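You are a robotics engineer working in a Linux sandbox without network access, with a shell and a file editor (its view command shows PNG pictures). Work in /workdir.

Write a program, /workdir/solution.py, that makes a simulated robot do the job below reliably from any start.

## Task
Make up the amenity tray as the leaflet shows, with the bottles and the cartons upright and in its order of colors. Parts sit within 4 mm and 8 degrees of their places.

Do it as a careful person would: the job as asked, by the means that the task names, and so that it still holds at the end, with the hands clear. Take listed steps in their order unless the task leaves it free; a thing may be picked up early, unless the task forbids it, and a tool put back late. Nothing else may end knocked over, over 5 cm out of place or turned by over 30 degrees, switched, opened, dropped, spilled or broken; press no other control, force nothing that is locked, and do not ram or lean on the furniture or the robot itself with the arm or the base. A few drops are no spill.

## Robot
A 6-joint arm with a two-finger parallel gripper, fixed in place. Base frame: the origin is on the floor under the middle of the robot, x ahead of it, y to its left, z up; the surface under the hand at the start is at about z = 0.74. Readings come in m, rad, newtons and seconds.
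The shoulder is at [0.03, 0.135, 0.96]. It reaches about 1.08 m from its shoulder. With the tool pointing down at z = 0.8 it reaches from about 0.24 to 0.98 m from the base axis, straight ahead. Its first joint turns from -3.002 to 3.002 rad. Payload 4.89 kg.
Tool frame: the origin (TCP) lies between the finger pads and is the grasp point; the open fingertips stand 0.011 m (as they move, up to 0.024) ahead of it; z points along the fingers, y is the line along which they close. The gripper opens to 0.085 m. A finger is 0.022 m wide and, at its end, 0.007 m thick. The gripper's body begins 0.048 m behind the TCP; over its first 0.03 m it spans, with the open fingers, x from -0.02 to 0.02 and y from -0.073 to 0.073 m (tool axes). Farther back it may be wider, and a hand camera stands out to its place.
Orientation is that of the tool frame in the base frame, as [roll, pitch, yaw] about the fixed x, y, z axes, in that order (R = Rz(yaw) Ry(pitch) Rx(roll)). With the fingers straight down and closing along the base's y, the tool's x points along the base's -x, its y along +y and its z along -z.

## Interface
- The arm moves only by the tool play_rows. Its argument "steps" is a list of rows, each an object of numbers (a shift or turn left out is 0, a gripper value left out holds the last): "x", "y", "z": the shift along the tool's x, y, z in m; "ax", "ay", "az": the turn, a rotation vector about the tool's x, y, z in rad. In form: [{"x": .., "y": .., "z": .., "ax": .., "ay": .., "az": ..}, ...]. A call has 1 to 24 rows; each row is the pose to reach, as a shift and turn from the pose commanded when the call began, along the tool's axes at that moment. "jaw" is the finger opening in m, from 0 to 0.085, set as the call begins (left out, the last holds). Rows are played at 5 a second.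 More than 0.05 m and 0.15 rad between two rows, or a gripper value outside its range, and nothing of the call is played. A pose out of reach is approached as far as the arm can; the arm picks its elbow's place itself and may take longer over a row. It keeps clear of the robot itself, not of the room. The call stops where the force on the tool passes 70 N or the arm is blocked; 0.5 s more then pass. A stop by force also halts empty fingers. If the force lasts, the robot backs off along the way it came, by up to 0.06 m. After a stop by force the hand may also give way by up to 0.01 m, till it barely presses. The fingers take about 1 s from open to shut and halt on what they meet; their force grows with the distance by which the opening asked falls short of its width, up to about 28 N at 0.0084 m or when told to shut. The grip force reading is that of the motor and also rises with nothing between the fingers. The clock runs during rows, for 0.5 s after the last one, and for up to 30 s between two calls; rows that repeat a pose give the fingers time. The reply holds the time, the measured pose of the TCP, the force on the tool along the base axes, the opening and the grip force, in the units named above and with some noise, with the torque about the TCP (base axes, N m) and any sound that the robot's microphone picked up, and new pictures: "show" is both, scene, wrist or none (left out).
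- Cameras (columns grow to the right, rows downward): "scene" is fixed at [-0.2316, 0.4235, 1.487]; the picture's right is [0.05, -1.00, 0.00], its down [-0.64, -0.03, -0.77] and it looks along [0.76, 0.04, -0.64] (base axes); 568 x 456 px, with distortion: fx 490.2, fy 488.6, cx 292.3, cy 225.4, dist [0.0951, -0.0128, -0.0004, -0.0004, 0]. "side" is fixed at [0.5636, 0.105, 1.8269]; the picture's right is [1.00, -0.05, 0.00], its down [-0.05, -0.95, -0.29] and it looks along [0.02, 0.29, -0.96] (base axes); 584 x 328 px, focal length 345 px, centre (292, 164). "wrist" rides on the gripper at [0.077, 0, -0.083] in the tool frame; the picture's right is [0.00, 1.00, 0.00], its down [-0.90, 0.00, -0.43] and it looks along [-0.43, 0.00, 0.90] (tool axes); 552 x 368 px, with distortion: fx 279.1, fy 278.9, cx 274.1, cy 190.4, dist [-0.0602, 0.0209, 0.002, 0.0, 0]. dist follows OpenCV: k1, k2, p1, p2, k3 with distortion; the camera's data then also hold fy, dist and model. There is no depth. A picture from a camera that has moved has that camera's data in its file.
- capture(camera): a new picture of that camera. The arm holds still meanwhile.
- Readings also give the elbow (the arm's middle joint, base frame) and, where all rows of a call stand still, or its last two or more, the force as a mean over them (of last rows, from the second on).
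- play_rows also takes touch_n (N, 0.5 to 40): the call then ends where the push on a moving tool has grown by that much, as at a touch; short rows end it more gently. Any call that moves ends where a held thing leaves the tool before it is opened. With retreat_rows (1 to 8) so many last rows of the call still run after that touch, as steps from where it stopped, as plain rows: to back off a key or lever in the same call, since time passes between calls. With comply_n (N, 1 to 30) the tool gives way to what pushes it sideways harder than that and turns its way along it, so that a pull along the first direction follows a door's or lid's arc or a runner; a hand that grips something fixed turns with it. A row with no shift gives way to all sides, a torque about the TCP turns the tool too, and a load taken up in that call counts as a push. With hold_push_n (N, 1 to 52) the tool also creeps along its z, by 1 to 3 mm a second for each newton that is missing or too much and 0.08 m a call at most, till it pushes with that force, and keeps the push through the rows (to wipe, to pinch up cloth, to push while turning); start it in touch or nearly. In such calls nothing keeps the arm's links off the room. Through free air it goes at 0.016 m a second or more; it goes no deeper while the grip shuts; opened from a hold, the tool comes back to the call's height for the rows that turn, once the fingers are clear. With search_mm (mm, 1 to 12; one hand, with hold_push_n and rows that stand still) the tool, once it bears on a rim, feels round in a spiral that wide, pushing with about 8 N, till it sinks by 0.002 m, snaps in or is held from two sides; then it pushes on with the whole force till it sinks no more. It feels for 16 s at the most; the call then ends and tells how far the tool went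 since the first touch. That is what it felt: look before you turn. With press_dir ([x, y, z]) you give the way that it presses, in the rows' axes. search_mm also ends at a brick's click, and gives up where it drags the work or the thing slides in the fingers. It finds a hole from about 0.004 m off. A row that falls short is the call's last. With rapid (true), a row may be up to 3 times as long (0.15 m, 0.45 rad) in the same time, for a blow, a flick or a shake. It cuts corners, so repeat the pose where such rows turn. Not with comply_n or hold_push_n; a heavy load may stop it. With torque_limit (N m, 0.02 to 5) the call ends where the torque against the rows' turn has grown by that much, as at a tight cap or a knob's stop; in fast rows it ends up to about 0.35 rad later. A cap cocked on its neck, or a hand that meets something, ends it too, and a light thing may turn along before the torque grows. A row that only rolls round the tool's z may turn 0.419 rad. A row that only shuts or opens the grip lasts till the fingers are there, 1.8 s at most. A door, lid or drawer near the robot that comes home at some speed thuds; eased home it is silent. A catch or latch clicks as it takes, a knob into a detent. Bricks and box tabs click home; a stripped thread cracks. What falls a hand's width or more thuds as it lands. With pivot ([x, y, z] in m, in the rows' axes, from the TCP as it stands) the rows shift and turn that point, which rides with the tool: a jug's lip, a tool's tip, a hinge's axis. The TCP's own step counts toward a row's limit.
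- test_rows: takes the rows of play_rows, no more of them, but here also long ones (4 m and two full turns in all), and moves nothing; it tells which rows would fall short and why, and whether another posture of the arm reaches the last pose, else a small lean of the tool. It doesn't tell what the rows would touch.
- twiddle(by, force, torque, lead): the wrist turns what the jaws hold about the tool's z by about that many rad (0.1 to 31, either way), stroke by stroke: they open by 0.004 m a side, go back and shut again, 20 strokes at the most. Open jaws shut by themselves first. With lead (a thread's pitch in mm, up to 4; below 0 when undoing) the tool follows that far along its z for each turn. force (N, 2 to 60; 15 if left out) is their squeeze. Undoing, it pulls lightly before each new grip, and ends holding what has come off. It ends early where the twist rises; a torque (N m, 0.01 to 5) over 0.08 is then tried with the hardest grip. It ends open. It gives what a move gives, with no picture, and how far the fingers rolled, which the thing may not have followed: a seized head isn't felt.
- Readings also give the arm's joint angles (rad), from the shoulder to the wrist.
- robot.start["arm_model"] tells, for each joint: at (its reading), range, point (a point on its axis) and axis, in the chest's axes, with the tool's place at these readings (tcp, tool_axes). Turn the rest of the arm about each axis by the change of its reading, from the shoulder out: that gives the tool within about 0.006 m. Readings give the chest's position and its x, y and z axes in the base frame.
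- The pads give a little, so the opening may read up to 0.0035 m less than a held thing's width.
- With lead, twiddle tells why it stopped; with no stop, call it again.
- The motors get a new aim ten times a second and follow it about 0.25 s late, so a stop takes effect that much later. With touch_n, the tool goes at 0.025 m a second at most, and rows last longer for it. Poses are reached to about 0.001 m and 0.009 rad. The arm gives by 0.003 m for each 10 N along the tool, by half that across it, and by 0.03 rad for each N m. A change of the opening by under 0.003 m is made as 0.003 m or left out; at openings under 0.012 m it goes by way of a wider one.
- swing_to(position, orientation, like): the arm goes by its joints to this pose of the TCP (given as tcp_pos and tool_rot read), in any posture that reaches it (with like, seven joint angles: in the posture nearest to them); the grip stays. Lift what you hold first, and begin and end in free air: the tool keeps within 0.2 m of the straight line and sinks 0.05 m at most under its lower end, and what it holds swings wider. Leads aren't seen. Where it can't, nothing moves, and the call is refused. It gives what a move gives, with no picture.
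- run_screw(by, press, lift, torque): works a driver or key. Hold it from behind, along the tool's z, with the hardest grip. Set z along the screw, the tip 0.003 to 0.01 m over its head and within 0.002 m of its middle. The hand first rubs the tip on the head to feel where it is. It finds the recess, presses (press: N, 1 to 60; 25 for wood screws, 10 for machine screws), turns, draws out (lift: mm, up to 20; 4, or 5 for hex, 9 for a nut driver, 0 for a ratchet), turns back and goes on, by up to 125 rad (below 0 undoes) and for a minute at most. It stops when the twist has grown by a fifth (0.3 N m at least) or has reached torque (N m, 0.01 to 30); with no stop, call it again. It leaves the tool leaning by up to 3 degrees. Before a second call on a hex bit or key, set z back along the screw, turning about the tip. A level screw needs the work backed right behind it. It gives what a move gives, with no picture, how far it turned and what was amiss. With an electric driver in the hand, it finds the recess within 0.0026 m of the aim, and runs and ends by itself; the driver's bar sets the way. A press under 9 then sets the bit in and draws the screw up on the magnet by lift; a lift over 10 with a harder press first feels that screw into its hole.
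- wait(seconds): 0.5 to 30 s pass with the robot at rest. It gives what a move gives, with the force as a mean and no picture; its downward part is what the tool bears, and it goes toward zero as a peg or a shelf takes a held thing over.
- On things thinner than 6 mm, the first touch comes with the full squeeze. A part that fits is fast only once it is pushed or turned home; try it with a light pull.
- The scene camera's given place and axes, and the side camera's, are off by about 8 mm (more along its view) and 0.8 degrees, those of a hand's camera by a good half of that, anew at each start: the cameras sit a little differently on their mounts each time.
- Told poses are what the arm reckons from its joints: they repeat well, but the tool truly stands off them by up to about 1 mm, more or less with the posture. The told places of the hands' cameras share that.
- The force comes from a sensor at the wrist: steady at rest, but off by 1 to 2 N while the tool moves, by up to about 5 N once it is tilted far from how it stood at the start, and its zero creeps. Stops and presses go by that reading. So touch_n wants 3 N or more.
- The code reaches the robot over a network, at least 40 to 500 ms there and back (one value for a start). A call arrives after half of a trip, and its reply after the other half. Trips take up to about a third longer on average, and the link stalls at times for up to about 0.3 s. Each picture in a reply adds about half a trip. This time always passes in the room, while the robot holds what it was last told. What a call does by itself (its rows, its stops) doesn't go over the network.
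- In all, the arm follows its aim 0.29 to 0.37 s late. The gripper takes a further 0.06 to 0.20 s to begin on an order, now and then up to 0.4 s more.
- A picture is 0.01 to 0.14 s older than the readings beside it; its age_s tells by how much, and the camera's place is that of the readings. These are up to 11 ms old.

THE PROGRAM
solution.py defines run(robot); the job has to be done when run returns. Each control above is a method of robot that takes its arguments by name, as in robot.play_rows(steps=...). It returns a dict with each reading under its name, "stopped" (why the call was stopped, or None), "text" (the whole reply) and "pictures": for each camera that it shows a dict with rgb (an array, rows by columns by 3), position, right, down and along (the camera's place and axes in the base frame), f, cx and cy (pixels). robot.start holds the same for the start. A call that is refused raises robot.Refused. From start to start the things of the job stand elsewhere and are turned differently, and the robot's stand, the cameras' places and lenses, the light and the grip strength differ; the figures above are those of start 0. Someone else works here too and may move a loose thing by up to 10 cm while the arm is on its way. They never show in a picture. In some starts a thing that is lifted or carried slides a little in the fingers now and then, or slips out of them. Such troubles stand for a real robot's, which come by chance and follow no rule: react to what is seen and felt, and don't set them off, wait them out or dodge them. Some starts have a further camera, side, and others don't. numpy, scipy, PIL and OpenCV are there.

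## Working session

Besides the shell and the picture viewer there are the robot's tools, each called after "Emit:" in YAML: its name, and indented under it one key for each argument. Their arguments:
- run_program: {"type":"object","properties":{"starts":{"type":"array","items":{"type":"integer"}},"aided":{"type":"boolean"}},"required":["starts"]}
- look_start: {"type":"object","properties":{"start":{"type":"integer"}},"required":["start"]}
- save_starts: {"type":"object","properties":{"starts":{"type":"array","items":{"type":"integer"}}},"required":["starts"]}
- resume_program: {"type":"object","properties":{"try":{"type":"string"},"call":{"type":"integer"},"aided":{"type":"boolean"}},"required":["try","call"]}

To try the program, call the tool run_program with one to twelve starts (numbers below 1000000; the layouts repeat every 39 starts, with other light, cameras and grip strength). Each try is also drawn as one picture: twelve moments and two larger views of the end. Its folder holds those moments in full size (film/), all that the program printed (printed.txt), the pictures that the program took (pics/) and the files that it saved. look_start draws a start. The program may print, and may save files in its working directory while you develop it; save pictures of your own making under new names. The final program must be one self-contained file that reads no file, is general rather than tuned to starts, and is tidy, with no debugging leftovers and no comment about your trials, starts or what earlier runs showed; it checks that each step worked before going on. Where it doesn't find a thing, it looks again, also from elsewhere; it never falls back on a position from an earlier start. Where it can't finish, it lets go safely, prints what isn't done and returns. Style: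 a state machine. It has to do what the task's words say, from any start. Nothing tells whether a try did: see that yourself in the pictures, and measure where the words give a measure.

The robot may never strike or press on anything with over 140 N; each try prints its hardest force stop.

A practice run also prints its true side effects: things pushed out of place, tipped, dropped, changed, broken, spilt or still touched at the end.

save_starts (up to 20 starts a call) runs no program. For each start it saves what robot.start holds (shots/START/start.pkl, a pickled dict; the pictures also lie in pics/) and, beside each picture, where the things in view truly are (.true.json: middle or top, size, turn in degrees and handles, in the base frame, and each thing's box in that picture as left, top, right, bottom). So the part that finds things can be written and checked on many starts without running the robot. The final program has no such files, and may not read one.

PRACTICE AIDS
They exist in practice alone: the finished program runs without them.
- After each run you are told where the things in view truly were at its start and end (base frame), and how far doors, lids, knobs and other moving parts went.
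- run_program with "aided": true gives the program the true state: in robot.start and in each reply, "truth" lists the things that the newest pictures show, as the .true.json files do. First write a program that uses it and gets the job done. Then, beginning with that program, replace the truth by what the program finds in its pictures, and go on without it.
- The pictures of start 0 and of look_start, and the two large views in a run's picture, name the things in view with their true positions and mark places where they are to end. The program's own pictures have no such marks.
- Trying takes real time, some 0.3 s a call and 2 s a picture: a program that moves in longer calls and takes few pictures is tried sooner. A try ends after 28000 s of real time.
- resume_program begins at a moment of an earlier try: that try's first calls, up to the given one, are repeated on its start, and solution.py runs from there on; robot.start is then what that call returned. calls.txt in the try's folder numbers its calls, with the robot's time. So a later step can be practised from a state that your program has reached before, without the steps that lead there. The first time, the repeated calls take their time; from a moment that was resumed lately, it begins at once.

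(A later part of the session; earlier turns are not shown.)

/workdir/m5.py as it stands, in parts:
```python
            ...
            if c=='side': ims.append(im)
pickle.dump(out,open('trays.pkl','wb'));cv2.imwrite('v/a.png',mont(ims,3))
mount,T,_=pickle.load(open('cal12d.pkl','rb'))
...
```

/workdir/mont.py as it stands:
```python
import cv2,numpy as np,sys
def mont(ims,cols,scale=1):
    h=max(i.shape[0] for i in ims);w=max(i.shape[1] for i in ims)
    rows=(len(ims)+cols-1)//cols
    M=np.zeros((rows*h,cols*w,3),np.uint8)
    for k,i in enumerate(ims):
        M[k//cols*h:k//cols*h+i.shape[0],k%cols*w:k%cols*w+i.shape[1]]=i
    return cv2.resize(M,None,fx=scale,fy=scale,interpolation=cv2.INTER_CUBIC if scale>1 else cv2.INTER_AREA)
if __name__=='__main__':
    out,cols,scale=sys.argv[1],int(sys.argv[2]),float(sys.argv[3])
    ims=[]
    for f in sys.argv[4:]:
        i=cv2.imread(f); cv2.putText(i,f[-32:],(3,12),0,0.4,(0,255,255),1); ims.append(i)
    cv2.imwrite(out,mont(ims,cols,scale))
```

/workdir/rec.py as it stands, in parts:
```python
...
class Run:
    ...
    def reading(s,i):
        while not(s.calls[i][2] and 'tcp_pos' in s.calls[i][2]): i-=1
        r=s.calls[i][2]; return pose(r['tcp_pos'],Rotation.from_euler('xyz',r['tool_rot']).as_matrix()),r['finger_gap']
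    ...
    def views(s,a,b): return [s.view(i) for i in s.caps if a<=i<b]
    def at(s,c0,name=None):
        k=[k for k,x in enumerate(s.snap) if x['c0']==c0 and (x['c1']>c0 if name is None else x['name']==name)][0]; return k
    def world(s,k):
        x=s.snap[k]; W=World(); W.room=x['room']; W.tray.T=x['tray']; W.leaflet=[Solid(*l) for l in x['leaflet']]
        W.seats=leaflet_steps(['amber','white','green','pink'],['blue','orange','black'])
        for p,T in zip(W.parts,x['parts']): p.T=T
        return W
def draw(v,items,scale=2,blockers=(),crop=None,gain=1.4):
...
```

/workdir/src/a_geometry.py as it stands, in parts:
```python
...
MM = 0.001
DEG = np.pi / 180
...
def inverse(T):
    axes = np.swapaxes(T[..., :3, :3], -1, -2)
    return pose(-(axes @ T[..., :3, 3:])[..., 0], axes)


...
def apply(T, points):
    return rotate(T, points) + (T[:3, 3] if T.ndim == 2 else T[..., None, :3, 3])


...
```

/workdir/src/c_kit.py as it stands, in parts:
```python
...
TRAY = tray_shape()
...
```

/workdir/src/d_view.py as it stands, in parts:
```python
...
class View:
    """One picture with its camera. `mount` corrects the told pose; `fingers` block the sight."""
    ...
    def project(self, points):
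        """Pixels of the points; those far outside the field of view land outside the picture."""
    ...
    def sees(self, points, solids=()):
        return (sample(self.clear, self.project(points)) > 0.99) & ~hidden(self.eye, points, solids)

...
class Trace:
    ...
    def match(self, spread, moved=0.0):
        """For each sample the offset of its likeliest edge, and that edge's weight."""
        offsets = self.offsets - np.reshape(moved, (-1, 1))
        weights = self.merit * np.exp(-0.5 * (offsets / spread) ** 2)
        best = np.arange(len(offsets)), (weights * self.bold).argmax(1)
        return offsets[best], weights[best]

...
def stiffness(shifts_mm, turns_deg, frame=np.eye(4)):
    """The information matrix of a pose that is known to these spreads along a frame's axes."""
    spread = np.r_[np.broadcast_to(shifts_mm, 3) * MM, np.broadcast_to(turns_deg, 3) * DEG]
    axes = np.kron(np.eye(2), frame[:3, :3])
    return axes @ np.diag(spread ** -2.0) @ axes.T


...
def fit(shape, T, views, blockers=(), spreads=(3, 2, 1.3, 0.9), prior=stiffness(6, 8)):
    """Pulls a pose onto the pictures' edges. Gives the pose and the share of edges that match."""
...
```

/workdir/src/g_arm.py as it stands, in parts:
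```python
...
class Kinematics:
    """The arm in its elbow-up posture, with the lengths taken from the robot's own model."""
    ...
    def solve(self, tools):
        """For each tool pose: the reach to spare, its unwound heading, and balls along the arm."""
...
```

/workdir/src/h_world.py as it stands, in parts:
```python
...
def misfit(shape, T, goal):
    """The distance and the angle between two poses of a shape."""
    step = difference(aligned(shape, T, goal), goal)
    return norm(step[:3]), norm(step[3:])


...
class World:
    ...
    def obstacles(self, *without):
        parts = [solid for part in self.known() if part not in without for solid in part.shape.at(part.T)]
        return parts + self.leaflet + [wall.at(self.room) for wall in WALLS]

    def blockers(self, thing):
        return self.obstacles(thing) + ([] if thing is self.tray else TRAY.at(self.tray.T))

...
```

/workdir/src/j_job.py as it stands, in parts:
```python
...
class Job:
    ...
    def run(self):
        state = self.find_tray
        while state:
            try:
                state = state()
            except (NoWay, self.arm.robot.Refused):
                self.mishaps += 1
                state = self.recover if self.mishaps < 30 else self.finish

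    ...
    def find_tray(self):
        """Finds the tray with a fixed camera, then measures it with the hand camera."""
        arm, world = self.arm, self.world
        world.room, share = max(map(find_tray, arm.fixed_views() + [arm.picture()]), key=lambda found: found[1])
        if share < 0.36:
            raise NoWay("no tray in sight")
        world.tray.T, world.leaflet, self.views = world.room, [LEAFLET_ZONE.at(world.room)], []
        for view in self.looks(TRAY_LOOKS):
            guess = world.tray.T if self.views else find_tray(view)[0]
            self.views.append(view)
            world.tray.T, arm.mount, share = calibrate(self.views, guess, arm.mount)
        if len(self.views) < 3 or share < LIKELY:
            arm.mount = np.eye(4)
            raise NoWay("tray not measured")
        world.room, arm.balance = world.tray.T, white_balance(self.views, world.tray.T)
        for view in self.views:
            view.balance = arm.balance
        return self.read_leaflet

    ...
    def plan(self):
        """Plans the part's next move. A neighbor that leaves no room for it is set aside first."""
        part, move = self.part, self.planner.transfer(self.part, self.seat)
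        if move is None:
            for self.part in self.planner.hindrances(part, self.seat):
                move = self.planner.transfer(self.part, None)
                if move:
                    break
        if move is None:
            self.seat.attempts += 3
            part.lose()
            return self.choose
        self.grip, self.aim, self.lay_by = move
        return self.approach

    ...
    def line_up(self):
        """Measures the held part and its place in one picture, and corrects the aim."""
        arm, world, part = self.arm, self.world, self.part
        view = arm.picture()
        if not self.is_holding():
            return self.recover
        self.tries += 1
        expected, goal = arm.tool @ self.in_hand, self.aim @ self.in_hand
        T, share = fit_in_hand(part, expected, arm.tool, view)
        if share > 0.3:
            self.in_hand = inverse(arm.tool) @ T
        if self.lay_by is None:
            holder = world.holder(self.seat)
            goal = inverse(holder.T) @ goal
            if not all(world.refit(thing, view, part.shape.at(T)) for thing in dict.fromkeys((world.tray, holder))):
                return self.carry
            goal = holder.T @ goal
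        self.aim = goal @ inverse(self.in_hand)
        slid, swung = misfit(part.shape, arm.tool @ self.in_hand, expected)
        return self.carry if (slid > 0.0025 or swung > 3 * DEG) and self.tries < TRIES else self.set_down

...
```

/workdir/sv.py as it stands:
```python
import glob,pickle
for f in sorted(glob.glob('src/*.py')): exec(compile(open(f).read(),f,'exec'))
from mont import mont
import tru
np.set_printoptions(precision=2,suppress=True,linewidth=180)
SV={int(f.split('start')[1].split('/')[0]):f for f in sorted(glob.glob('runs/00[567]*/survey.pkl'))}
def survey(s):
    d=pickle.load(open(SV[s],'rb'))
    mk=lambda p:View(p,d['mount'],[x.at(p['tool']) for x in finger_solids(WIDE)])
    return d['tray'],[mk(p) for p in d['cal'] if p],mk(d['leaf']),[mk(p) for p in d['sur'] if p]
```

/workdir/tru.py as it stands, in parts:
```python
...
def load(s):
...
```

```bash
cd /workdir; sort -n /tmp/mem.txt | tail -1; tail -qn1 runs/010*/log.txt; cat > lg.py <<'EOF'
# compact log: python lg.py RUNDIR [from to]
import sys,re,glob
d=sorted(glob.glob('runs/'+sys.argv[1]))[-1]; a,b=(int(sys.argv[2]),int(sys.argv[3])) if len(sys.argv)>2 else (0,10**9)
out='';c=0
def nums(s): return [abs(float(x)) for x in re.findall(r'-?\d+\.\d*',s)]
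def short(m): return '['+' '.join(str(round(float(x))) for x in re.findall(r'-?\d+\.\d*',m.group(0)))+']'
for l in open(d+'/log.txt'):
    l=l.rstrip(); m=re.match(r'(\d+) t\d+ (\w+)[> ](\w+) ?(.*)',l)
    if m: c=int(m[1])
    if not a<=c<b: continue
    if not m:
        if 'touch' in l: out+=' T'
        elif 'SOUND' in l: out+=' '+l.split("'")[1][7:].upper()
        else: out+=' <'+l.strip()[:110]+'>'
        continue
    st,nx,x=m[2],m[3],m[4]; xs=re.sub(r'\[[-\d. ]*\]',short,x)
    odd='LOST' in x or 'FAIL' in x
    if st=='plan': out+=f'\n{c} '+(xs if nx=='approach' else 'NOPLAN '+xs)
    elif st=='search': out+=f' |S{c} '+re.sub(r'( 0\.\d\d)+$',lambda m:' q'+max(m[0].split()),xs)
    elif (st,nx) in[('approach','grasp'),('check','choose')] and not odd and max(nums(x)[:3]+[0])<1.6: out+=' ok'*(st=='check')
    elif (st,nx)==('grasp','lift'): pass
    elif (st,nx)==('line_up','set_down') and not odd and max(nums(x.split('inhand')[1].split('q')[0]))<1.6: pass
    elif (st,nx)==('set_down','release') and max(nums(x)[:3])<2: pass
    elif st in('find_tray','read_leaflet','survey') and nx!='NOWAY' and not x: pass
    else: out+=f' |{c} {st}>{nx} '+xs.replace('; the commanded pose is now the measured one','')
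print(out)
EOF
python lg.py '010*66' 0 200; python lg.py '010*45' 0 700
```

```text
1982 2002
END t1343 calls 690 real 1293 cpu 174 mem 317
END t2774 calls 1404 real 2599 cpu 409 mem 305
END t7220 calls 3606 real 6693 cpu 502 mem 327
END t2439 calls 1120 real 2110 cpu 246 mem 312
END t2622 calls 1241 real 2318 cpu 254 mem 308
END t704 calls 335 real 643 cpu 58 mem 295
END t954 calls 482 real 872 cpu 72 mem 308
END t3410 calls 1742 real 3160 cpu 636 mem 314

49 pink bottle at [-250 156 44 0 0 41] w32 c0.5 tilt0 via [450 -230 34 0 0 0] T ok
73 NOPLAN  LOST ['bottle stand'] |S73 bottle stand #1 [-377 184 16 0 0 -149] moved 0.1 q0.81
82 NOPLAN  LOST ['bottle stand'] |S82 bottle stand #1 [-377 184 16 0 0 -149] moved 0.3 q0.82
91 NOPLAN  LOST ['bottle stand'] |S91 bottle stand #1 [-377 184 16 0 0 -149] moved 0.1 q0.80
100 glass at [230 130 40 0 0 31] w54 c0.5 tilt0 ok
122 glass at [384 254 15 13 122 128] w54 c0.6 tilt18 via [0 -230 17 85 -35 -35] T ok
144 glass at [1 -230 17 85 -35 -35] w54 c0.5 tilt45 |156 line_up>carry gap 53.8 inhand [-2 0 1 0 -5 0] tray [0 0 0] q0.80 T ok
169 glass cover at [241 43 6 0 0 36] w60 c1.5 tilt0 ok
191 glass cover at [354 2 7 0 0 40] w60 c1.5 tilt0

49 white bottle at [-366 99 44 0 0 41] w32 c0.5 tilt0 via [350 -230 34 0 0 0] T ok
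71 NOPLAN  LOST ['bottle stand'] |S71 bottle stand #1 [-313 190 15 -2 -20 -166] moved 0.3 q0.81
81 NOPLAN  LOST ['bottle stand'] |S81 bottle stand #1 [-313 189 15 -2 -20 -166] moved 0.2 q0.81
90 NOPLAN  LOST ['bottle stand'] |S90 bottle stand #1 [-313 189 16 -2 -20 -166] moved 0.2 q0.81
99 glass at [255 111 40 0 0 48] w54 c0.5 tilt0 ok
122 glass at [361 168 40 0 0 41] w54 c0.5 tilt0 T ok
146 glass cover at [275 28 6 0 0 49] w60 c1.5 tilt0 ok
167 glass cover at [363 46 6 0 0 59] w60 c1.5 tilt0 ok
189 saucer at [-325 -132 9 0 0 69] w56 c1.5 tilt0 ok
211 soap at [-228 -66 11 0 0 65] w36 c1.1 tilt0 <STOP 223 row 14: the held thing left the tool [0.1 0.2 0.7]> |221 carry>NOWAY stopped in row 14: the held thing left the tool |223 recover>choose  |S225 soap #1 [-101 -45 34 0 0 180] moved 50.4 q0.85
235 glass cover at [58 47 81 0 0 -15] w60 c1.1 tilt0 via [-350 -230 -4 0 0 0] T ok
258 glass at [56 49 51 160 81 9] w52 c1.0 tilt40 via [-150 -230 17 62 -80 -80] |258 approach>grasp moved [0 -2 0 0 0 0] |278 check>choose  LOST ['glass'] |S282 glass #1 [-155 -231 18 -86 65 -105] moved 4.4 q0.78
291 glass at [-155 -231 18 -86 65 -105] w54 c0.5 tilt43 |303 line_up>set_down gap 53.5 inhand [-2 0 1 0 -2 0] tray [0 -1 0] q0.85 ok
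313 glass cover at [125 49 81 0 0 165] w60 c1.1 tilt0 via [-150 -230 -4 0 0 0] |313 approach>choose moved [0 0 0 0 0 0] LOST ['glass'] |S320 glass #1 none q0.50 |S331 glass #2 [314 -94 17 -76 63 -75] moved 237.1 q0.69
343 glass cover at [125 48 81 0 0 165] w60 c1.5 tilt0 via [-150 -230 -4 0 0 0] T ok
365 glass at [314 -94 17 -76 63 -75] w54 c0.9 tilt1 via [200 -270 17 42 101 101] |365 approach>choose  LOST ['glass'] |S369 glass #1 none |S378 glass #2 [122 52 46 4 1 59] moved 242.5 q0.75
390 glass at [122 52 46 4 1 59] w54 c0.5 tilt4 |390 approach>grasp moved [0 -2 0 0 0 0] |401 line_up>carry gap 54.1 inhand [1 1 0 -1 3 0] tray [0 0 0] q0.88 ok
417 glass cover at [-150 -229 -4 0 0 180] w60 c1.5 tilt0 ok
441 glass cover at [-350 -229 -4 0 0 -150] w60 c1.5 tilt0 ok
464 soap at [-98 -46 37 0 -8 -176] w36 c1.5 tilt5 |464 approach>grasp moved [-1 2 0 0 0 -1] <STOP 475 row 5: the held thing left the tool [ 0.2 -0.1  0.4]> |474 carry>NOWAY stopped in row 5: the held thing left the tool |475 recover>choose  |S477 soap #1 [-100 -46 34 0 0 -179] moved 48.4 q0.84
487 glass cover at [58 49 81 0 0 -60] w60 c1.5 tilt0 via [-350 -231 -3 0 0 0] ok
509 glass at [56 50 50 -88 154 -4] w52 c1.0 tilt42 via [-150 -230 17 62 -80 -80] |509 approach>grasp moved [0 -2 0 0 0 0] T |528 check>choose  LOST ['glass'] |S532 glass #1 [-154 -228 16 54 72 36] moved 1.8 q0.78
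541 glass at [-154 -228 16 54 72 36] w54 c0.5 tilt43 ok
563 glass cover at [-350 -230 -3 0 0 -150] w60 c1.5 tilt0 ok
586 blue carton at [394 -48 33 0 0 76] w20 c0.5 tilt0 ok
608 orange carton at [161 -131 33 0 0 -153] w20 c0.5 tilt0 <STOP 619 row 16: the held thing left the tool [-0.3 -0.5  0. ]> THUD |618 carry>NOWAY stopped in row 16: the held thing left the tool |619 recover>choose  |S620 orange carton #1 [147 -119 33 0 0 -179] moved 120.9 q0.96
630 NOPLAN  LOST ['glass'] |S630 glass #1 none 0.41 0.38 0.38 LOST ['glass'] |S639 glass #2 [55 49 50 167 63 7] moved 5.0 q0.44 |S651 glass #1 none q0.52 |S660 glass #2 [124 46 54 90 -154 -6] moved 8.1 q0.68
672 glass cover at [57 48 81 0 0 135] w60 c1.5 tilt0 via [-350 -230 -3 0 0 0] T ok
695 glass cover at [123 48 81 0 0 135] w60 c1.5 tilt0 via [-150 -230 -3 0 0 0]
```

```bash
cd /workdir && python lg.py '010*42' 0 420; python lg.py '010*75' 0 330; python lg.py '010*77' 0 520
```

```text
49 bottle stand at [-290 137 16 0 0 180] w46 c4.1 tilt15 ok
72 amber bottle at [-281 14 45 0 0 36] w32 c0.5 tilt0 ok
94 white bottle at [-458 62 7 56 -78 -58] w32 c1.1 tilt31 |94 approach>choose  LOST ['white bottle'] |S101 white bottle #1 [-520 62 6 -80 -61 78] moved 61.8 q0.71
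112 white bottle at [-520 62 6 -80 -61 78] w32 c0.9 tilt1 via [-449 -269 5 62 80 80] T |131 check>choose  LOST ['white bottle'] |S135 white bottle #1 [-452 -262 7 -66 66 -46] moved 4.6 q0.70
144 white bottle at [-452 -262 7 -66 66 -46] w32 c1.1 tilt45 ok
167 green bottle at [-299 76 45 0 0 42] w32 c0.5 tilt0 ok
190 pink bottle at [-239 75 45 0 0 39] w32 c0.5 tilt0 ok
212 glass at [224 149 40 0 0 60] w54 c0.5 tilt0 ok
235 glass at [319 258 15 -17 -115 -122] w52 c1.4 tilt18 via [350 -270 17 62 80 80] |253 check>choose  LOST ['glass'] |S257 glass #1 none q0.58 |S266 glass #2 [349 -268 15 74 72 94] moved 4.8 q0.58
278 glass at [349 -268 15 74 72 94] w54 c0.5 tilt43 ok
302 glass cover at [252 35 6 0 0 59] w60 c1.5 tilt0 ok
326 glass cover at [353 -5 6 0 0 54] w60 c1.5 tilt0 T ok
348 saucer at [-363 -84 9 0 0 127] w56 c1.5 tilt0 T ok
370 soap at [-220 -83 11 0 0 -180] w36 c1.1 tilt0 ok
392 blue carton at [365 -69 33 0 0 180] w20 c0.5 tilt0 ok
414 orange carton at [200 -128 33 0 0 -176] w20 c0.5 tilt0

49 bottle stand at [-313 115 16 0 0 94] w46 c0.9 tilt0 T |56 grasp>choose gap 64.4 jaw 64.0 F [0.0, 0.2] f [0 0 -1] LOST ['bottle stand'] |S59 bottle stand #1 [-331 19 16 0 0 94] moved 98.0 q0.86
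69 bottle stand at [-331 19 16 0 0 94] w46 c3.9 tilt0 ok
91 amber bottle at [-108 -131 44 0 0 59] w32 c0.5 tilt0 ok
115 white bottle at [-392 8 44 0 0 59] w32 c0.5 tilt0 ok
137 green bottle at [-464 -26 6 66 -73 -66] w32 c0.9 tilt31 ok
160 pink bottle at [-236 65 44 0 0 40] w32 c0.5 tilt0 ok
182 glass at [249 170 40 0 0 36] w54 c0.5 tilt30 ok
204 glass cover at [230 35 6 0 0 39] w60 c1.5 tilt0 via [400 -230 -3 0 0 0] T ok
226 NOPLAN  LOST ['glass'] |S226 glass #1 [473 113 15 -70 67 -77] moved 2.0 q0.70
235 NOPLAN  LOST ['glass'] |S235 glass #1 [473 113 15 -71 67 -77] moved 0.3 q0.68
244 NOPLAN  LOST ['glass'] |S244 glass #1 [473 113 15 -71 67 -77] moved 0.3 q0.69
253 glass cover at [317 52 7 0 0 36] w60 c1.5 tilt0 ok
275 saucer at [-321 -171 5 6 -2 41] w56 c1.5 tilt7 ok
296 soap at [-236 -63 11 0 0 -168] w36 c1.1 tilt0 ok
318 blue carton at [372 -24 33 0 0 166] w20 c0.5 tilt0

49 bottle stand at [-290 137 16 0 0 180] w46 c1.5 tilt15 ok
71 amber bottle at [-235 -5 44 0 0 36] w32 c0.5 tilt0 |89 check>choose misfit [2 0 0 0 0 0]
93 white bottle at [-356 -12 44 0 0 31] w32 c0.5 tilt0 ok
116 green bottle at [-300 8 44 0 0 41] w32 c0.5 tilt0 ok
138 pink bottle at [-235 65 44 0 0 41] w32 c0.5 tilt0 T ok
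161 glass at [287 128 40 0 0 36] w54 c0.5 tilt15 ok
183 glass at [420 66 36 10 17 59] w54 c0.5 tilt13 ok
206 glass cover at [230 36 7 0 0 42] w60 c1.5 tilt0 ok
228 glass cover at [327 -33 7 0 0 36] w60 c1.5 tilt0 ok
252 saucer at [-362 -126 9 0 0 32] w56 c1.5 tilt0 ok
274 soap at [-245 -78 11 0 0 118] w36 c1.1 tilt0 |286 line_up>carry gap 36.0 inhand [1 0 3 0 1 0] tray [1 0 0] q0.90 holder [0 0 0] ok
299 blue carton at [463 -57 12 -5 90 5] w20 c0.5 tilt0 via [449 -231 12 35 85 -35] ok
322 blue carton at [449 -230 12 35 85 -35] w20 c0.5 tilt45 |335 line_up>carry gap 19.6 inhand [0 0 8 0 -20 0] tray [0 0 0] q0.63 |339 line_up>carry gap 19.6 inhand [4 0 6 0 4 0] tray [0 0 0] q0.46 |348 check>choose  LOST ['blue carton'] |S352 blue carton #1 [110 -236 12 24 88 -24] moved 6.8 q0.98
361 blue carton at [110 -236 12 24 88 -24] w20 c0.5 tilt45 ok
383 orange carton at [229 -61 33 0 0 -150] w20 c0.5 tilt0 ok
404 black carton at [259 -126 33 0 0 115] w20 c0.5 tilt0 ok |426 inspect>choose  LOST ['glass'] |S435 glass #1 none 0.33 0.35 0.33 LOST ['glass'] |S444 glass #1 none q0.34 |S453 glass #2 none q0.39 |S465 glass #3 [126 49 51 -169 -46 5] moved 69.2 q0.73 |S501 glass #2 none q0.73 |S513 glass #3 [58 49 53 -152 -87 -9] moved 66.9 q0.53
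```

```bash
cd /workdir && python lg.py '010*39' | grep '|'; echo; python lg.py '010*41' 0 760 | grep '|'; echo;  python lg.py '010*49' 0 620 | grep '|'
```

```text
94 white bottle at [-466 80 5 70 -68 -68] w22 c3.5 tilt33 <STOP 99 row 21: the arm was blocked [ 0.1 -1.  -1.3]> |94 approach>NOWAY stopped in row 21: the arm was blocked |99 recover>choose 
101 white bottle at [-466 80 5 70 -68 -68] w22 c3.5 tilt33 <STOP 107 row 21: the arm was blocked (hand on something outside) [ 0.2 -0.8 -0.5]> |101 approach>NOWAY stopped in row 21: the arm was blocked (hand on something outside) <STOP 109 row 4: the arm was blocked [ 0.3 -0.6 -1. ]> |107 recover>choose 
198 glass at [376 130 40 0 0 36] w54 c0.5 tilt15 |198 approach>choose  LOST ['glass'] |S205 glass #1 [320 125 40 0 0 31] moved 55.3 q0.90
371 black carton at [289 -69 33 0 0 180] w20 c0.5 tilt0 ok |392 inspect>choose  LOST ['glass'] |S401 glass #1 none 0.42 0.42 0.43 0.46 0.42 0.42 LOST ['glass'] |S410 glass #1 none q0.37 |S419 glass #2 [124 47 52 -156 -80 2] moved 67.2 q0.52 |S431 glass #2 none q0.41 |S444 glass #3 [56 47 53 -156 -79 -12] moved 66.8 q0.59
502 glass at [56 47 53 -156 -79 -12] w52 c1.0 tilt39 via [-449 -231 17 16 -119 -119] |514 line_up>carry gap 53.8 inhand [0 1 -1 0 3 0] tray [0 0 0] q0.85 T |521 set_down>release off [0 0 6 0 0 0] f [1 -1 0] |525 check>choose  LOST ['glass'] |S529 glass #1 [-450 -228 30 0 0 -125] moved 1.2 q0.93
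582 glass at [125 47 52 -156 -79 2] w52 c1.0 tilt42 via [101 -230 17 30 -110 -110] |582 approach>grasp moved [1 3 0 0 0 0] T |597 set_down>release off [0 0 2 0 -1 0] f [0 1 -1] |601 check>choose  LOST ['glass'] |S605 glass #1 [99 -224 16 76 45 1] moved 2.5 q0.72
658 glass cover at [-451 -228 -4 0 0 -150] w60 c1.5 tilt0 ok |680 inspect>finish  |689 finish>None  <END t1343 calls 690 real 1293 cpu 174 mem 317>

183 glass at [300 256 15 -11 -114 -119] w52 c1.1 tilt18 via [350 -230 17 30 110 110] |201 check>choose  LOST ['glass'] |S205 glass #1 [347 -229 15 54 108 127] moved 0.3 q0.63
302 soap at [-220 -83 11 0 0 180] w36 c1.1 tilt0 |302 approach>choose  LOST ['soap'] |S310 soap #1 [-239 -1 11 0 0 177] moved 83.8 q0.78
342 blue carton at [457 -43 12 2 90 -2] w20 c1.6 tilt30 T |357 set_down>carry off [0 0 21 0 0 0] f [-2 -2 -1] T |363 set_down>carry off [0 0 22 0 0 0] f [-1 -2 -2] ok
400 black carton at [224 -58 33 0 0 160] w20 c0.5 tilt0 ok |422 inspect>choose  LOST ['glass', 'glass'] |S431 glass #1 none q0.44 |S440 glass #2 [125 49 52 -168 -46 1] moved 68.2 q0.45 |S452 glass #1 none q0.70 |S461 glass #2 none q0.64 |S473 glass #3 none q0.74 |S509 glass #4 none q0.31 |S530 glass #5 [60 48 49 -171 -48 3] moved 65.9 q0.45
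596 glass at [60 48 49 -171 -48 3] w52 c1.0 tilt27 via [-399 -232 17 52 91 91] |596 approach>grasp moved [0 1 0 0 0 0] REFITFAIL glass |610 line_up>carry gap 53.9 inhand [0 0 3 0 1 0] tray [0 0 0] q0.51 |613 line_up>carry gap 53.9 inhand [1 0 1 0 -6 0] tray [0 0 0] q0.67 T ok
652 glass at [125 49 52 -168 -46 1] w52 c1.0 tilt39 via [101 -229 17 53 -90 -90] |652 approach>grasp moved [1 2 0 0 0 0] T |666 set_down>release off [0 0 5 0 0 0] f [0 -1 0] ok
674 glass at [100 -230 17 -81 -47 47] w54 c0.5 tilt45 T |688 set_down>carry off [-1 0 23 0 0 0] f [0 -1 0] T |694 set_down>carry off [-1 0 23 0 0 0] f [0 -1 -1] T |700 set_down>carry off [0 -1 23 0 0 0] f [0 -2 0] T |706 set_down>carry off [0 0 23 0 0 0] f [0 -2 0] T |712 set_down>carry off [0 0 23 0 0 0] f [0 -1 0] T |723 check>choose  LOST ['glass'] |S727 glass #1 [100 -229 30 110 143 0] moved 3.5 q0.68
736 glass at [100 -229 30 110 143 0] w54 c0.9 tilt45 via [100 -230 17 81 47 47] T |754 check>choose  LOST ['glass'] |S758 glass #1 [97 -235 18 73 53 38] moved 6.0 q0.65

49 bottle stand at [-344 179 16 0 0 161] w46 c0.9 tilt0 |62 line_up>carry gap 46.0 inhand [1 0 4 0 1 0] tray [0 0 0] q0.78 ok
75 amber bottle at [-222 150 44 0 0 31] w32 c0.5 tilt0 <STOP 86 row 10: the held thing left the tool [0.3 1.  0.3]> THUD |85 carry>NOWAY stopped in row 10: the held thing left the tool |86 recover>choose  |S87 amber bottle #1 [-209 134 44 0 0 30] moved 131.8 q0.86
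141 green bottle at [-387 14 44 0 0 41] w32 c0.5 tilt0 T |155 set_down>release off [0 0 4 0 0 0] f [0 1 1] ok
163 pink bottle at [-224 65 44 0 0 59] w32 c0.5 tilt0 T |178 set_down>release off [0 0 3 0 0 0] f [0 1 2] |182 check>choose  LOST ['pink bottle'] |S186 pink bottle #1 [-6 50 56 0 0 -30] moved 3.4 q0.86
329 blue carton at [448 88 0 -62 80 -80] w44 c1.9 tilt30 <STOP 340 row 8: the held thing left the tool [-0.3  1.6 -0.5]> |339 carry>NOWAY stopped in row 8: the held thing left the tool |340 recover>choose  |S342 blue carton #1 [450 88 0 -62 80 -80] moved 130.9 q0.95
352 blue carton at [450 88 0 -62 80 -80] w44 c1.9 tilt30 |364 line_up>set_down gap 43.5 inhand [-1 0 0 0 -1 0] tray [2 0 0] q0.96 T |366 set_down>release off [0 0 7 0 0 0] f [2 0 1] ok
374 orange carton at [252 -130 33 0 0 54] w20 c0.5 tilt0 |386 line_up>set_down gap 19.6 inhand [0 0 2 0 0 0] tray [0 0 0] q0.89 ok
396 black carton at [289 -70 33 0 0 180] w20 c0.5 tilt0 ok |417 inspect>choose  LOST ['glass', 'glass'] |S426 glass #1 none q0.44 |S435 glass #2 [124 47 54 -170 -47 0] moved 66.4 q0.56 |S447 glass #1 none |S456 glass #2 [55 48 51 45 172 3] moved 69.1 q0.50
490 glass at [55 48 51 45 172 3] w52 c1.1 tilt43 via [450 -229 17 0 -127 -127] |490 approach>grasp moved [3 -1 0 0 0 0] T |509 check>choose  LOST ['glass'] |S513 glass #1 [446 -223 15 52 88 -93] moved 3.8 q0.70
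522 glass at [446 -223 15 52 88 -93] w54 c0.5 tilt58 |535 line_up>carry gap 53.2 inhand [-1 -1 0 0 -4 0] tray [0 0 0] q0.72 ok
571 glass at [123 46 54 -170 -47 0] w52 c1.0 tilt44 via [250 -230 17 69 69 69] T |587 set_down>release off [0 0 10 0 0 0] f [2 1 1] ok
595 glass at [249 -230 17 -24 88 -23] w54 c0.5 tilt45 T |610 set_down>carry off [0 0 22 0 0 0] f [-1 1 -2] T |616 set_down>carry off [0 0 22 0 0 0] f [-2 1 -3]
```

```bash
cd /workdir && cat > t1.py <<'EOF'
from rec import *
ims=[]
for d,c in [('010*39',392),('010*41',422),('010*49',417),('010*77',426)]:
    R=Run(d); k=R.at(c); W=R.world(k-1); x=R.snap[k]; V=R.views(c,x['c1']); o=[]
    for p in W.parts:
        T,q=fit(p.shape,p.T,V,W.blockers(p),prior=stiffness(2,3)); e=misfit(p.shape,T,p.T); o.append(f'{q:.2f}/{e[0]*1e3:.0f}/{e[1]/DEG:.0f}')
    print(*o)
    if len(ims)<6: ims+=[draw(v,[(p.shape,p.T) for p in W.parts[-2:]],2,W.obstacles(*W.parts[-2:])+TRAY.at(W.tray.T),400) for v in V]
cv2.imwrite('v/a.png',mont(ims,3))
EOF
python t1.py
```

```text
0.84/1/1 0.84/1/1 0.82/1/1 0.86/1/1 0.85/1/0 0.91/1/0 0.89/1/0 0.81/2/1 0.81/0/1 0.83/1/0 0.70/1/1 0.73/1/1 0.53/2/2 0.50/4/3
0.84/1/1 0.74/1/1 0.80/0/0 0.81/0/0 0.87/1/1 0.83/1/1 0.90/1/0 0.82/1/1 0.78/1/1 0.77/0/1 0.70/1/0 0.67/2/1 0.47/3/2 0.48/3/2
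0.85/0/1 0.87/0/0 0.85/0/1 0.89/1/0 0.89/1/0 0.93/1/0 0.96/0/0 0.86/1/1 0.83/1/1 0.81/1/0 0.76/1/1 0.80/1/1 0.54/3/2 0.55/4/2
0.86/1/0 0.87/0/1 0.81/0/1 0.87/0/0 0.87/1/0 0.95/1/0 0.96/1/0 0.87/1/1 0.81/0/1 0.83/0/1 0.72/1/0 0.79/1/1 0.48/3/2 0.49/4/3
```

View /workdir/v/a.png

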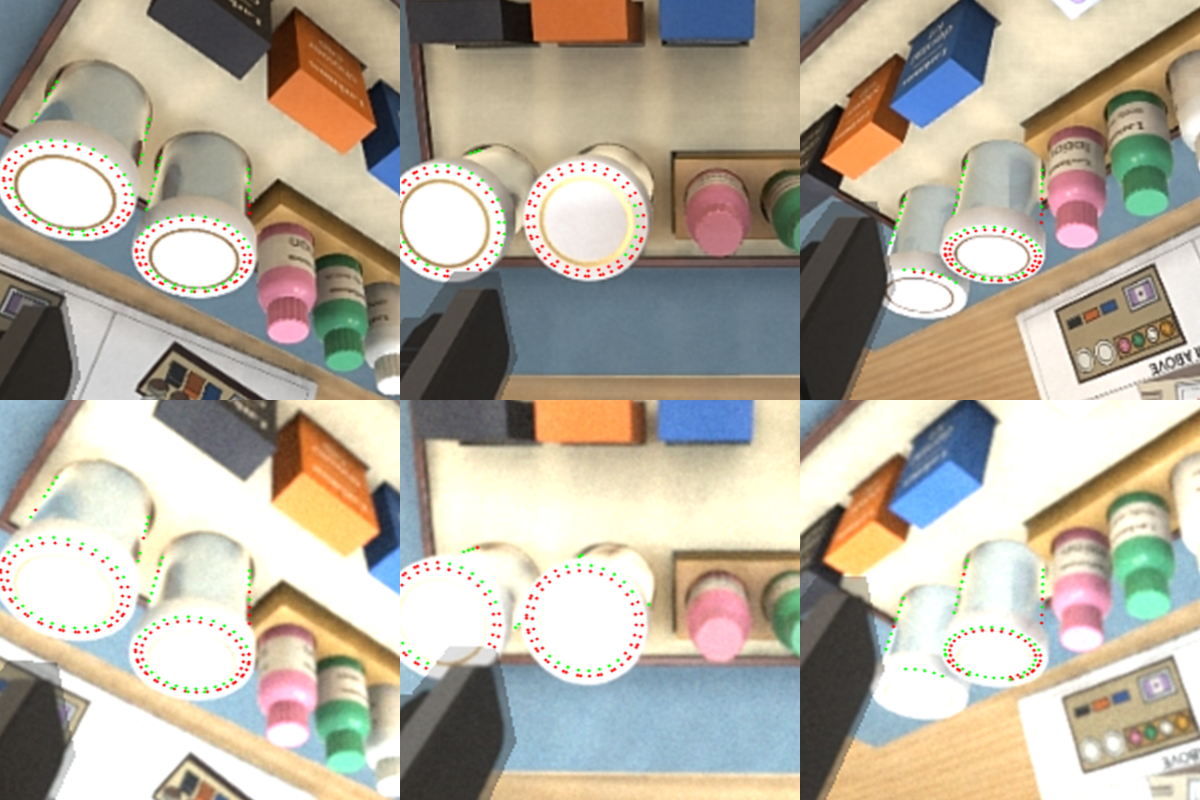

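```bash
cd /workdir && cat > t1.py <<'EOF'
from rec import *
R=Run('010*39'); K=Kinematics(R.start); W=R.world(R.at(94)-1)
for i in range(93,116):
    n,k,r=R.calls[i]
    if n=='play_rows':
        T,g=R.reading(i); print(i,len(k['steps']),k.get('jaw'),'t',r['t'],(inverse(W.room)@T)[:3,3]*1e3,'z',T[:3,2],'sp',K.solve(T)[0].round(2),np.array(r['joint angles']),(r['stopped'] or '')[11:60])
print(R.calls[106][2]['text'])
print(R.start['arm_model']['range'])
for i in (98,106): print(np.array([list(s.values()) for s in R.calls[i][1]['steps']])[[0,5,10,15,18,19,20,21,-1]])
EOF
python t1.py
```

```text
Traceback (most recent call last):
  File "/workdir/t1.py", line 2, in <module>
    R=Run('010*39'); K=Kinematics(R.start); W=R.world(R.at(94)-1)
                                                      ~~~~^^^^
  File "/workdir/rec.py", line 20, in at
    k=[k for k,x in enumerate(s.snap) if x['c0']==c0 and (x['c1']>c0 if name is None else x['name']==name)][0]; return k
      ~~~~~~~~~~~~~~~~~~~~~~~~~~~~~~~~~~~~~~~~~~~~~~~~~~~~~~~~~~~~~~~~~~~~~~~~~~~~~~~~~~~~~~~~~~~~~~~~~~~~~^^^
IndexError: list index out of range
```

```bash
cd /workdir && cat >> rec.py <<'EOF'
def _before(s,c): return s.world(max(k for k,x in enumerate(s.snap) if x['c0']<c))
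Run.before=_before
EOF
sed -i 's/R.world(R.at(94)-1)/R.before(94)/' t1.py; python t1.py
```

```text
94 11 None t 195.7 [-470.12   81.1   185.57] z [ 0.04 -0.04 -1.  ] sp 0.05 [ 1.11  0.89  0.    0.8   1.68  1.62 -1.28] 
97 2 0.0316 t 198.8 [-469.98   81.1   185.57] z [ 0.04 -0.04 -1.  ] sp 0.05 [ 1.11  0.89  0.    0.8   1.68  1.62 -1.28] 
98 21 None t 203.6 [-536.18   56.92   70.17] z [ 0.51 -0.18 -0.84] sp 0.05 [ 1.34  1.1   0.    0.79  1.83  2.14 -0.96] row 21: the arm was blocked; the commanded pose i
100 5 None t 207.3 [-536.15   57.12  100.57] z [ 0.51 -0.18 -0.84] sp 0.05 [ 1.34  1.07  0.    0.77  1.78  2.14 -0.96] 
101 14 None t 219.7 [-470.19   81.88  185.77] z [ 0.04 -0.03 -1.  ] sp 0.05 [ 1.11  0.89  0.    0.81  1.68  1.62 -1.28] 
102 2 0.085 t 221.6 [-470.19   81.88  185.77] z [ 0.04 -0.03 -1.  ] sp 0.05 [ 1.11  0.89  0.    0.81  1.68  1.62 -1.28] 
105 2 0.0316 t 224.7 [-470.19   81.88  185.77] z [ 0.04 -0.03 -1.  ] sp 0.05 [ 1.11  0.89  0.    0.81  1.68  1.62 -1.28] 
106 21 None t 229.6 [-534.98   60.95   68.17] z [ 0.52 -0.18 -0.84] sp 0.05 [ 1.34  1.11  0.    0.77  1.81  2.15 -0.95] row 21: the arm was blocked (hand on something ou
108 5 None t 233.0 [-535.35   61.16   77.17] z [ 0.52 -0.18 -0.84] sp 0.05 [ 1.34  1.1   0.    0.76  1.8   2.15 -0.95] row 4: the arm was blocked; the commanded pose is
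109 15 None t 245.4 [-469.34   81.88  184.57] z [ 0.04 -0.04 -1.  ] sp 0.05 [ 1.11  0.9   0.    0.8   1.68  1.62 -1.28] 
110 2 0.085 t 247.2 [-469.41   81.81  184.57] z [ 0.04 -0.04 -1.  ] sp 0.05 [ 1.11  0.9   0.    0.8   1.68  1.62 -1.28] 
113 2 0.0316 t 250.3 [-469.41   81.81  184.57] z [ 0.04 -0.04 -1.  ] sp 0.05 [ 1.11  0.9   0.    0.8   1.68  1.62 -1.28] 
114 21 None t 255.2 [-536.11   60.53   66.37] z [ 0.52 -0.17 -0.84] sp 0.05 [ 1.34  1.11  0.    0.78  1.83  2.15 -0.96] 
t: 229.6
tcp_pos: [0.2514, 0.8176, 0.8184]
tool_rot: [-2.845, -0.505, -0.908]
wrist_force: [0.2, -0.8, -0.5]
moment: [0.08, -0.03, 0.04]
finger_gap: 0.0314
grip_force: 0.0
joint angles: [1.339, 1.115, 0.0, 0.766, 1.808, 2.147, -0.951]
elbow: [0.1409, 0.373, 1.1468]
joints allow a turn about the tool's z of: [4.014, -2.094]
the wrist leant on something, up to 46 N
chest position: [0.0003, -0.0005, 0.9599]
chest axes: [[1.0, 0.0001, -0.0001], [-0.0001, 1.0, 0.0005], [0.0001, -0.0005, 1.0]]
stops so far: 2
stopped in row 21: the arm was blocked (hand on something outside); the commanded pose is now the measured one
[[-2.96706, 2.96706], [-1.65806, 1.95477], [0.0, 0.0], [0.03491, 2.86234], [-1.15192, 4.76475], [-2.96706, 2.96706], [-3.05433, 3.05433]]Traceback (most recent call last):
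  File "/workdir/t1.py", line 9, in <module>
    for i in (98,106): print(np.array([list(s.values()) for s in R.calls[i][1]['steps']])[[0,5,10,15,18,19,20,21,-1]])
                             ~~~~~~~~~~~~~~~~~~~~~~~~~~~~~~~~~~~~~~~~~~~~~~~~~~~~~~~~~~~~^^^^^^^^^^^^^^^^^^^^^^^^^^^^
IndexError: index 21 is out of bounds for axis 0 with size 21
```

```bash
cd /workdir && ls runs/010_start39/film | head -20; python mont.py v/a.png 3 .85 runs/010_start39/pics/000_scene.png runs/010_start75/pics/000_scene.png runs/010_start66/pics/000_scene.png $(ls runs/010_start39/film/* | tail -2) runs/008_start12/pics/000_scene.png; grep -l "leant" runs/0*/rec.pkl
```

```text
00_0s.png
01_30s.png
02_69s.png
03_149s.png
04_220s.png
05_304s.png
06_428s.png
07_590s.png
08_771s.png
09_1000s.png
10_1173s.png
11_1343s.png
runs/010_start39/rec.pkl
```

View /workdir/v/a.png

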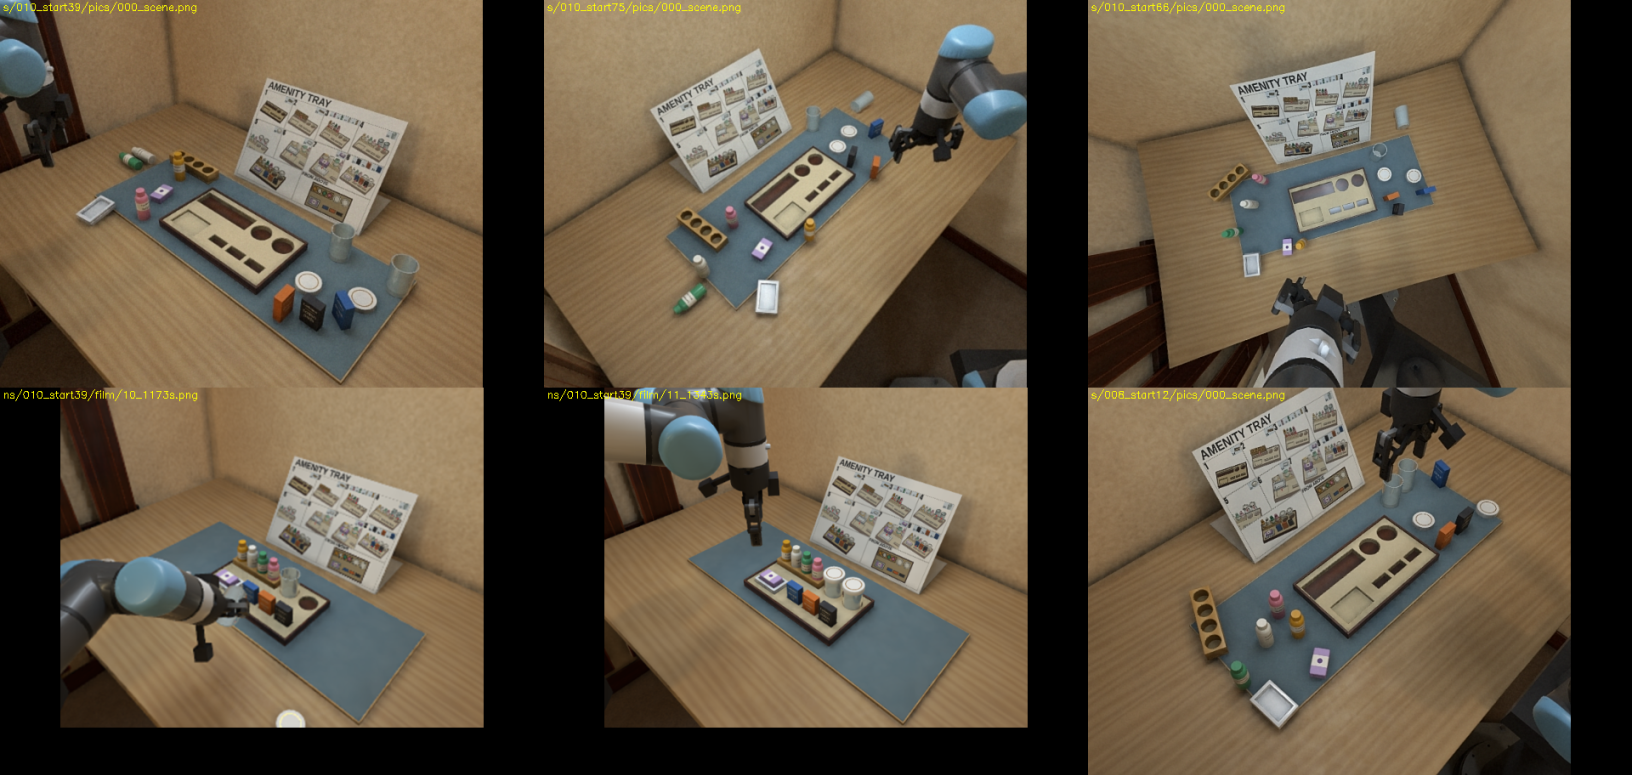

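```bash
cd /workdir && cat tru.py; cat > t1.py <<'EOF'
from rec import *
R=Run('010*39'); K=Kinematics(R.start); W=R.before(94)
print(K.hand,K.wrist,K.offset,K.upper,K.lower,K.base)
for i in (98,106,108,114):
    T,g=R.reading(i); b=K.solve(T)[2]; print(apply(inverse(W.room),b)[:4].round(3).tolist(), apply(inverse(W.room)@T,np.array([0,0,-K.hand])).round(3))
TR=pickle.load(open('trays.pkl','rb')); print(type(TR), list(TR)[:5] )
ims=[]
for s in range(39):
    d,T=tru.load(s); v=View(d['pictures']['scene']); t=TR[s]; t=t[0] if isinstance(t,tuple) else t
    P=apply(t,np.array([[-.72,0,.2]])); 
    if v.sees(P)[0]:
        im=np.uint8(np.clip(v.image[...,::-1]*1.5,0,255)).copy()
        def line(a,b,c):
            p=v.project(apply(t,np.linspace(a,b,20)*MM)); cv2.polylines(im,[np.int32(p)],False,c,1)
        for a,b in [((-700,-400,-10),(-700,450,-10)),((-700,450,-10),(700,450,-10)),((700,450,-10),(700,-400,-10)),((700,-400,-10),(-700,-400,-10))]: line(a,b,(0,255,0))
        for y in (-200,0,200,450): line((-720,y,-10),(-720,y,500),(0,255,255))
        line((-720,-300,300),(-720,450,300),(0,255,255))
        cv2.putText(im,str(s),(5,20),0,.6,(255,255,255),2); ims.append(cv2.resize(im,(480,380)))
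print(len(ims)); cv2.imwrite('v/a.png',mont(ims[:9],3))
EOF
python t1.py
```

```text
import json,pickle,glob,os
import numpy as np
def load(s):
    d=pickle.load(open(f'shots/{s}/start.pkl','rb'))
    T={}
    for c in ['scene','wrist','side']:
        f=f'shots/{s}/pics/000_{c}.true.json'
        if not os.path.exists(f): continue
        th=json.load(open(f))['things']
        for t in th: T[(t['name'],tuple(t['centre']))]=t
    return d,list(T.values())
def frame(s,T):
    tr=[t for t in T if 'tray' in t['name']]
    if not tr: return None
    return np.array(tr[0]['centre'][:2]),np.radians(tr[0]['yaw'])
0.24198534000000002 0.09996577999999999 0.13411290999999997 0.42501356848545097 0.39198620871090356 [ 0.06 -0.    0.96]
[[-0.602, -0.086, 0.28], [-0.586, -0.111, 0.281], [-0.545, -0.05, 0.28], [-0.488, -0.015, 0.28]] [-0.66 -0.    0.27]
[[-0.602, -0.081, 0.278], [-0.587, -0.106, 0.28], [-0.545, -0.045, 0.278], [-0.488, -0.01, 0.278]] [-0.66  0.    0.27]
[[-0.603, -0.081, 0.286], [-0.587, -0.107, 0.289], [-0.546, -0.046, 0.287], [-0.489, -0.01, 0.287]] [-0.66  0.    0.28]
[[-0.602, -0.083, 0.275], [-0.586, -0.109, 0.277], [-0.545, -0.048, 0.275], [-0.488, -0.013, 0.275]] [-0.66  0.    0.27]
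<class 'dict'> [(0, 'scene'), (0, 'side'), (1, 'scene'), (1, 'side'), (2, 'scene')]Traceback (most recent call last):
  File "/workdir/t1.py", line 9, in <module>
    d,T=tru.load(s); v=View(d['pictures']['scene']); t=TR[s]; t=t[0] if isinstance(t,tuple) else t
                                                       ~~^^^
KeyError: 0
```

View /workdir/v/a.png

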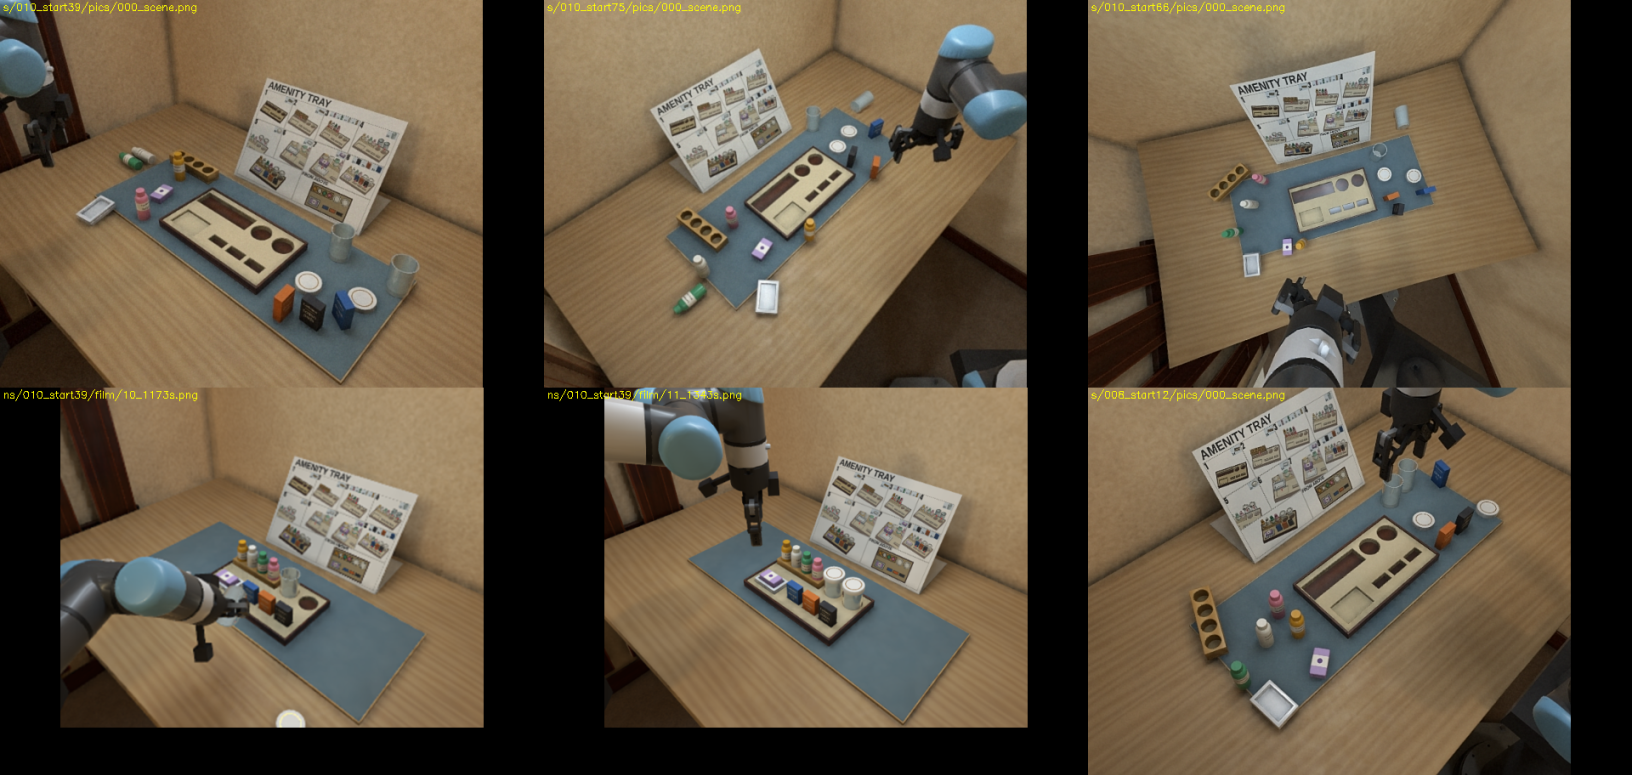

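```bash
cd /workdir && sed -i "s/t=TR\[s\];/t=TR[s,'scene'];/" t1.py && python t1.py | tail -1
```

```text
23
```

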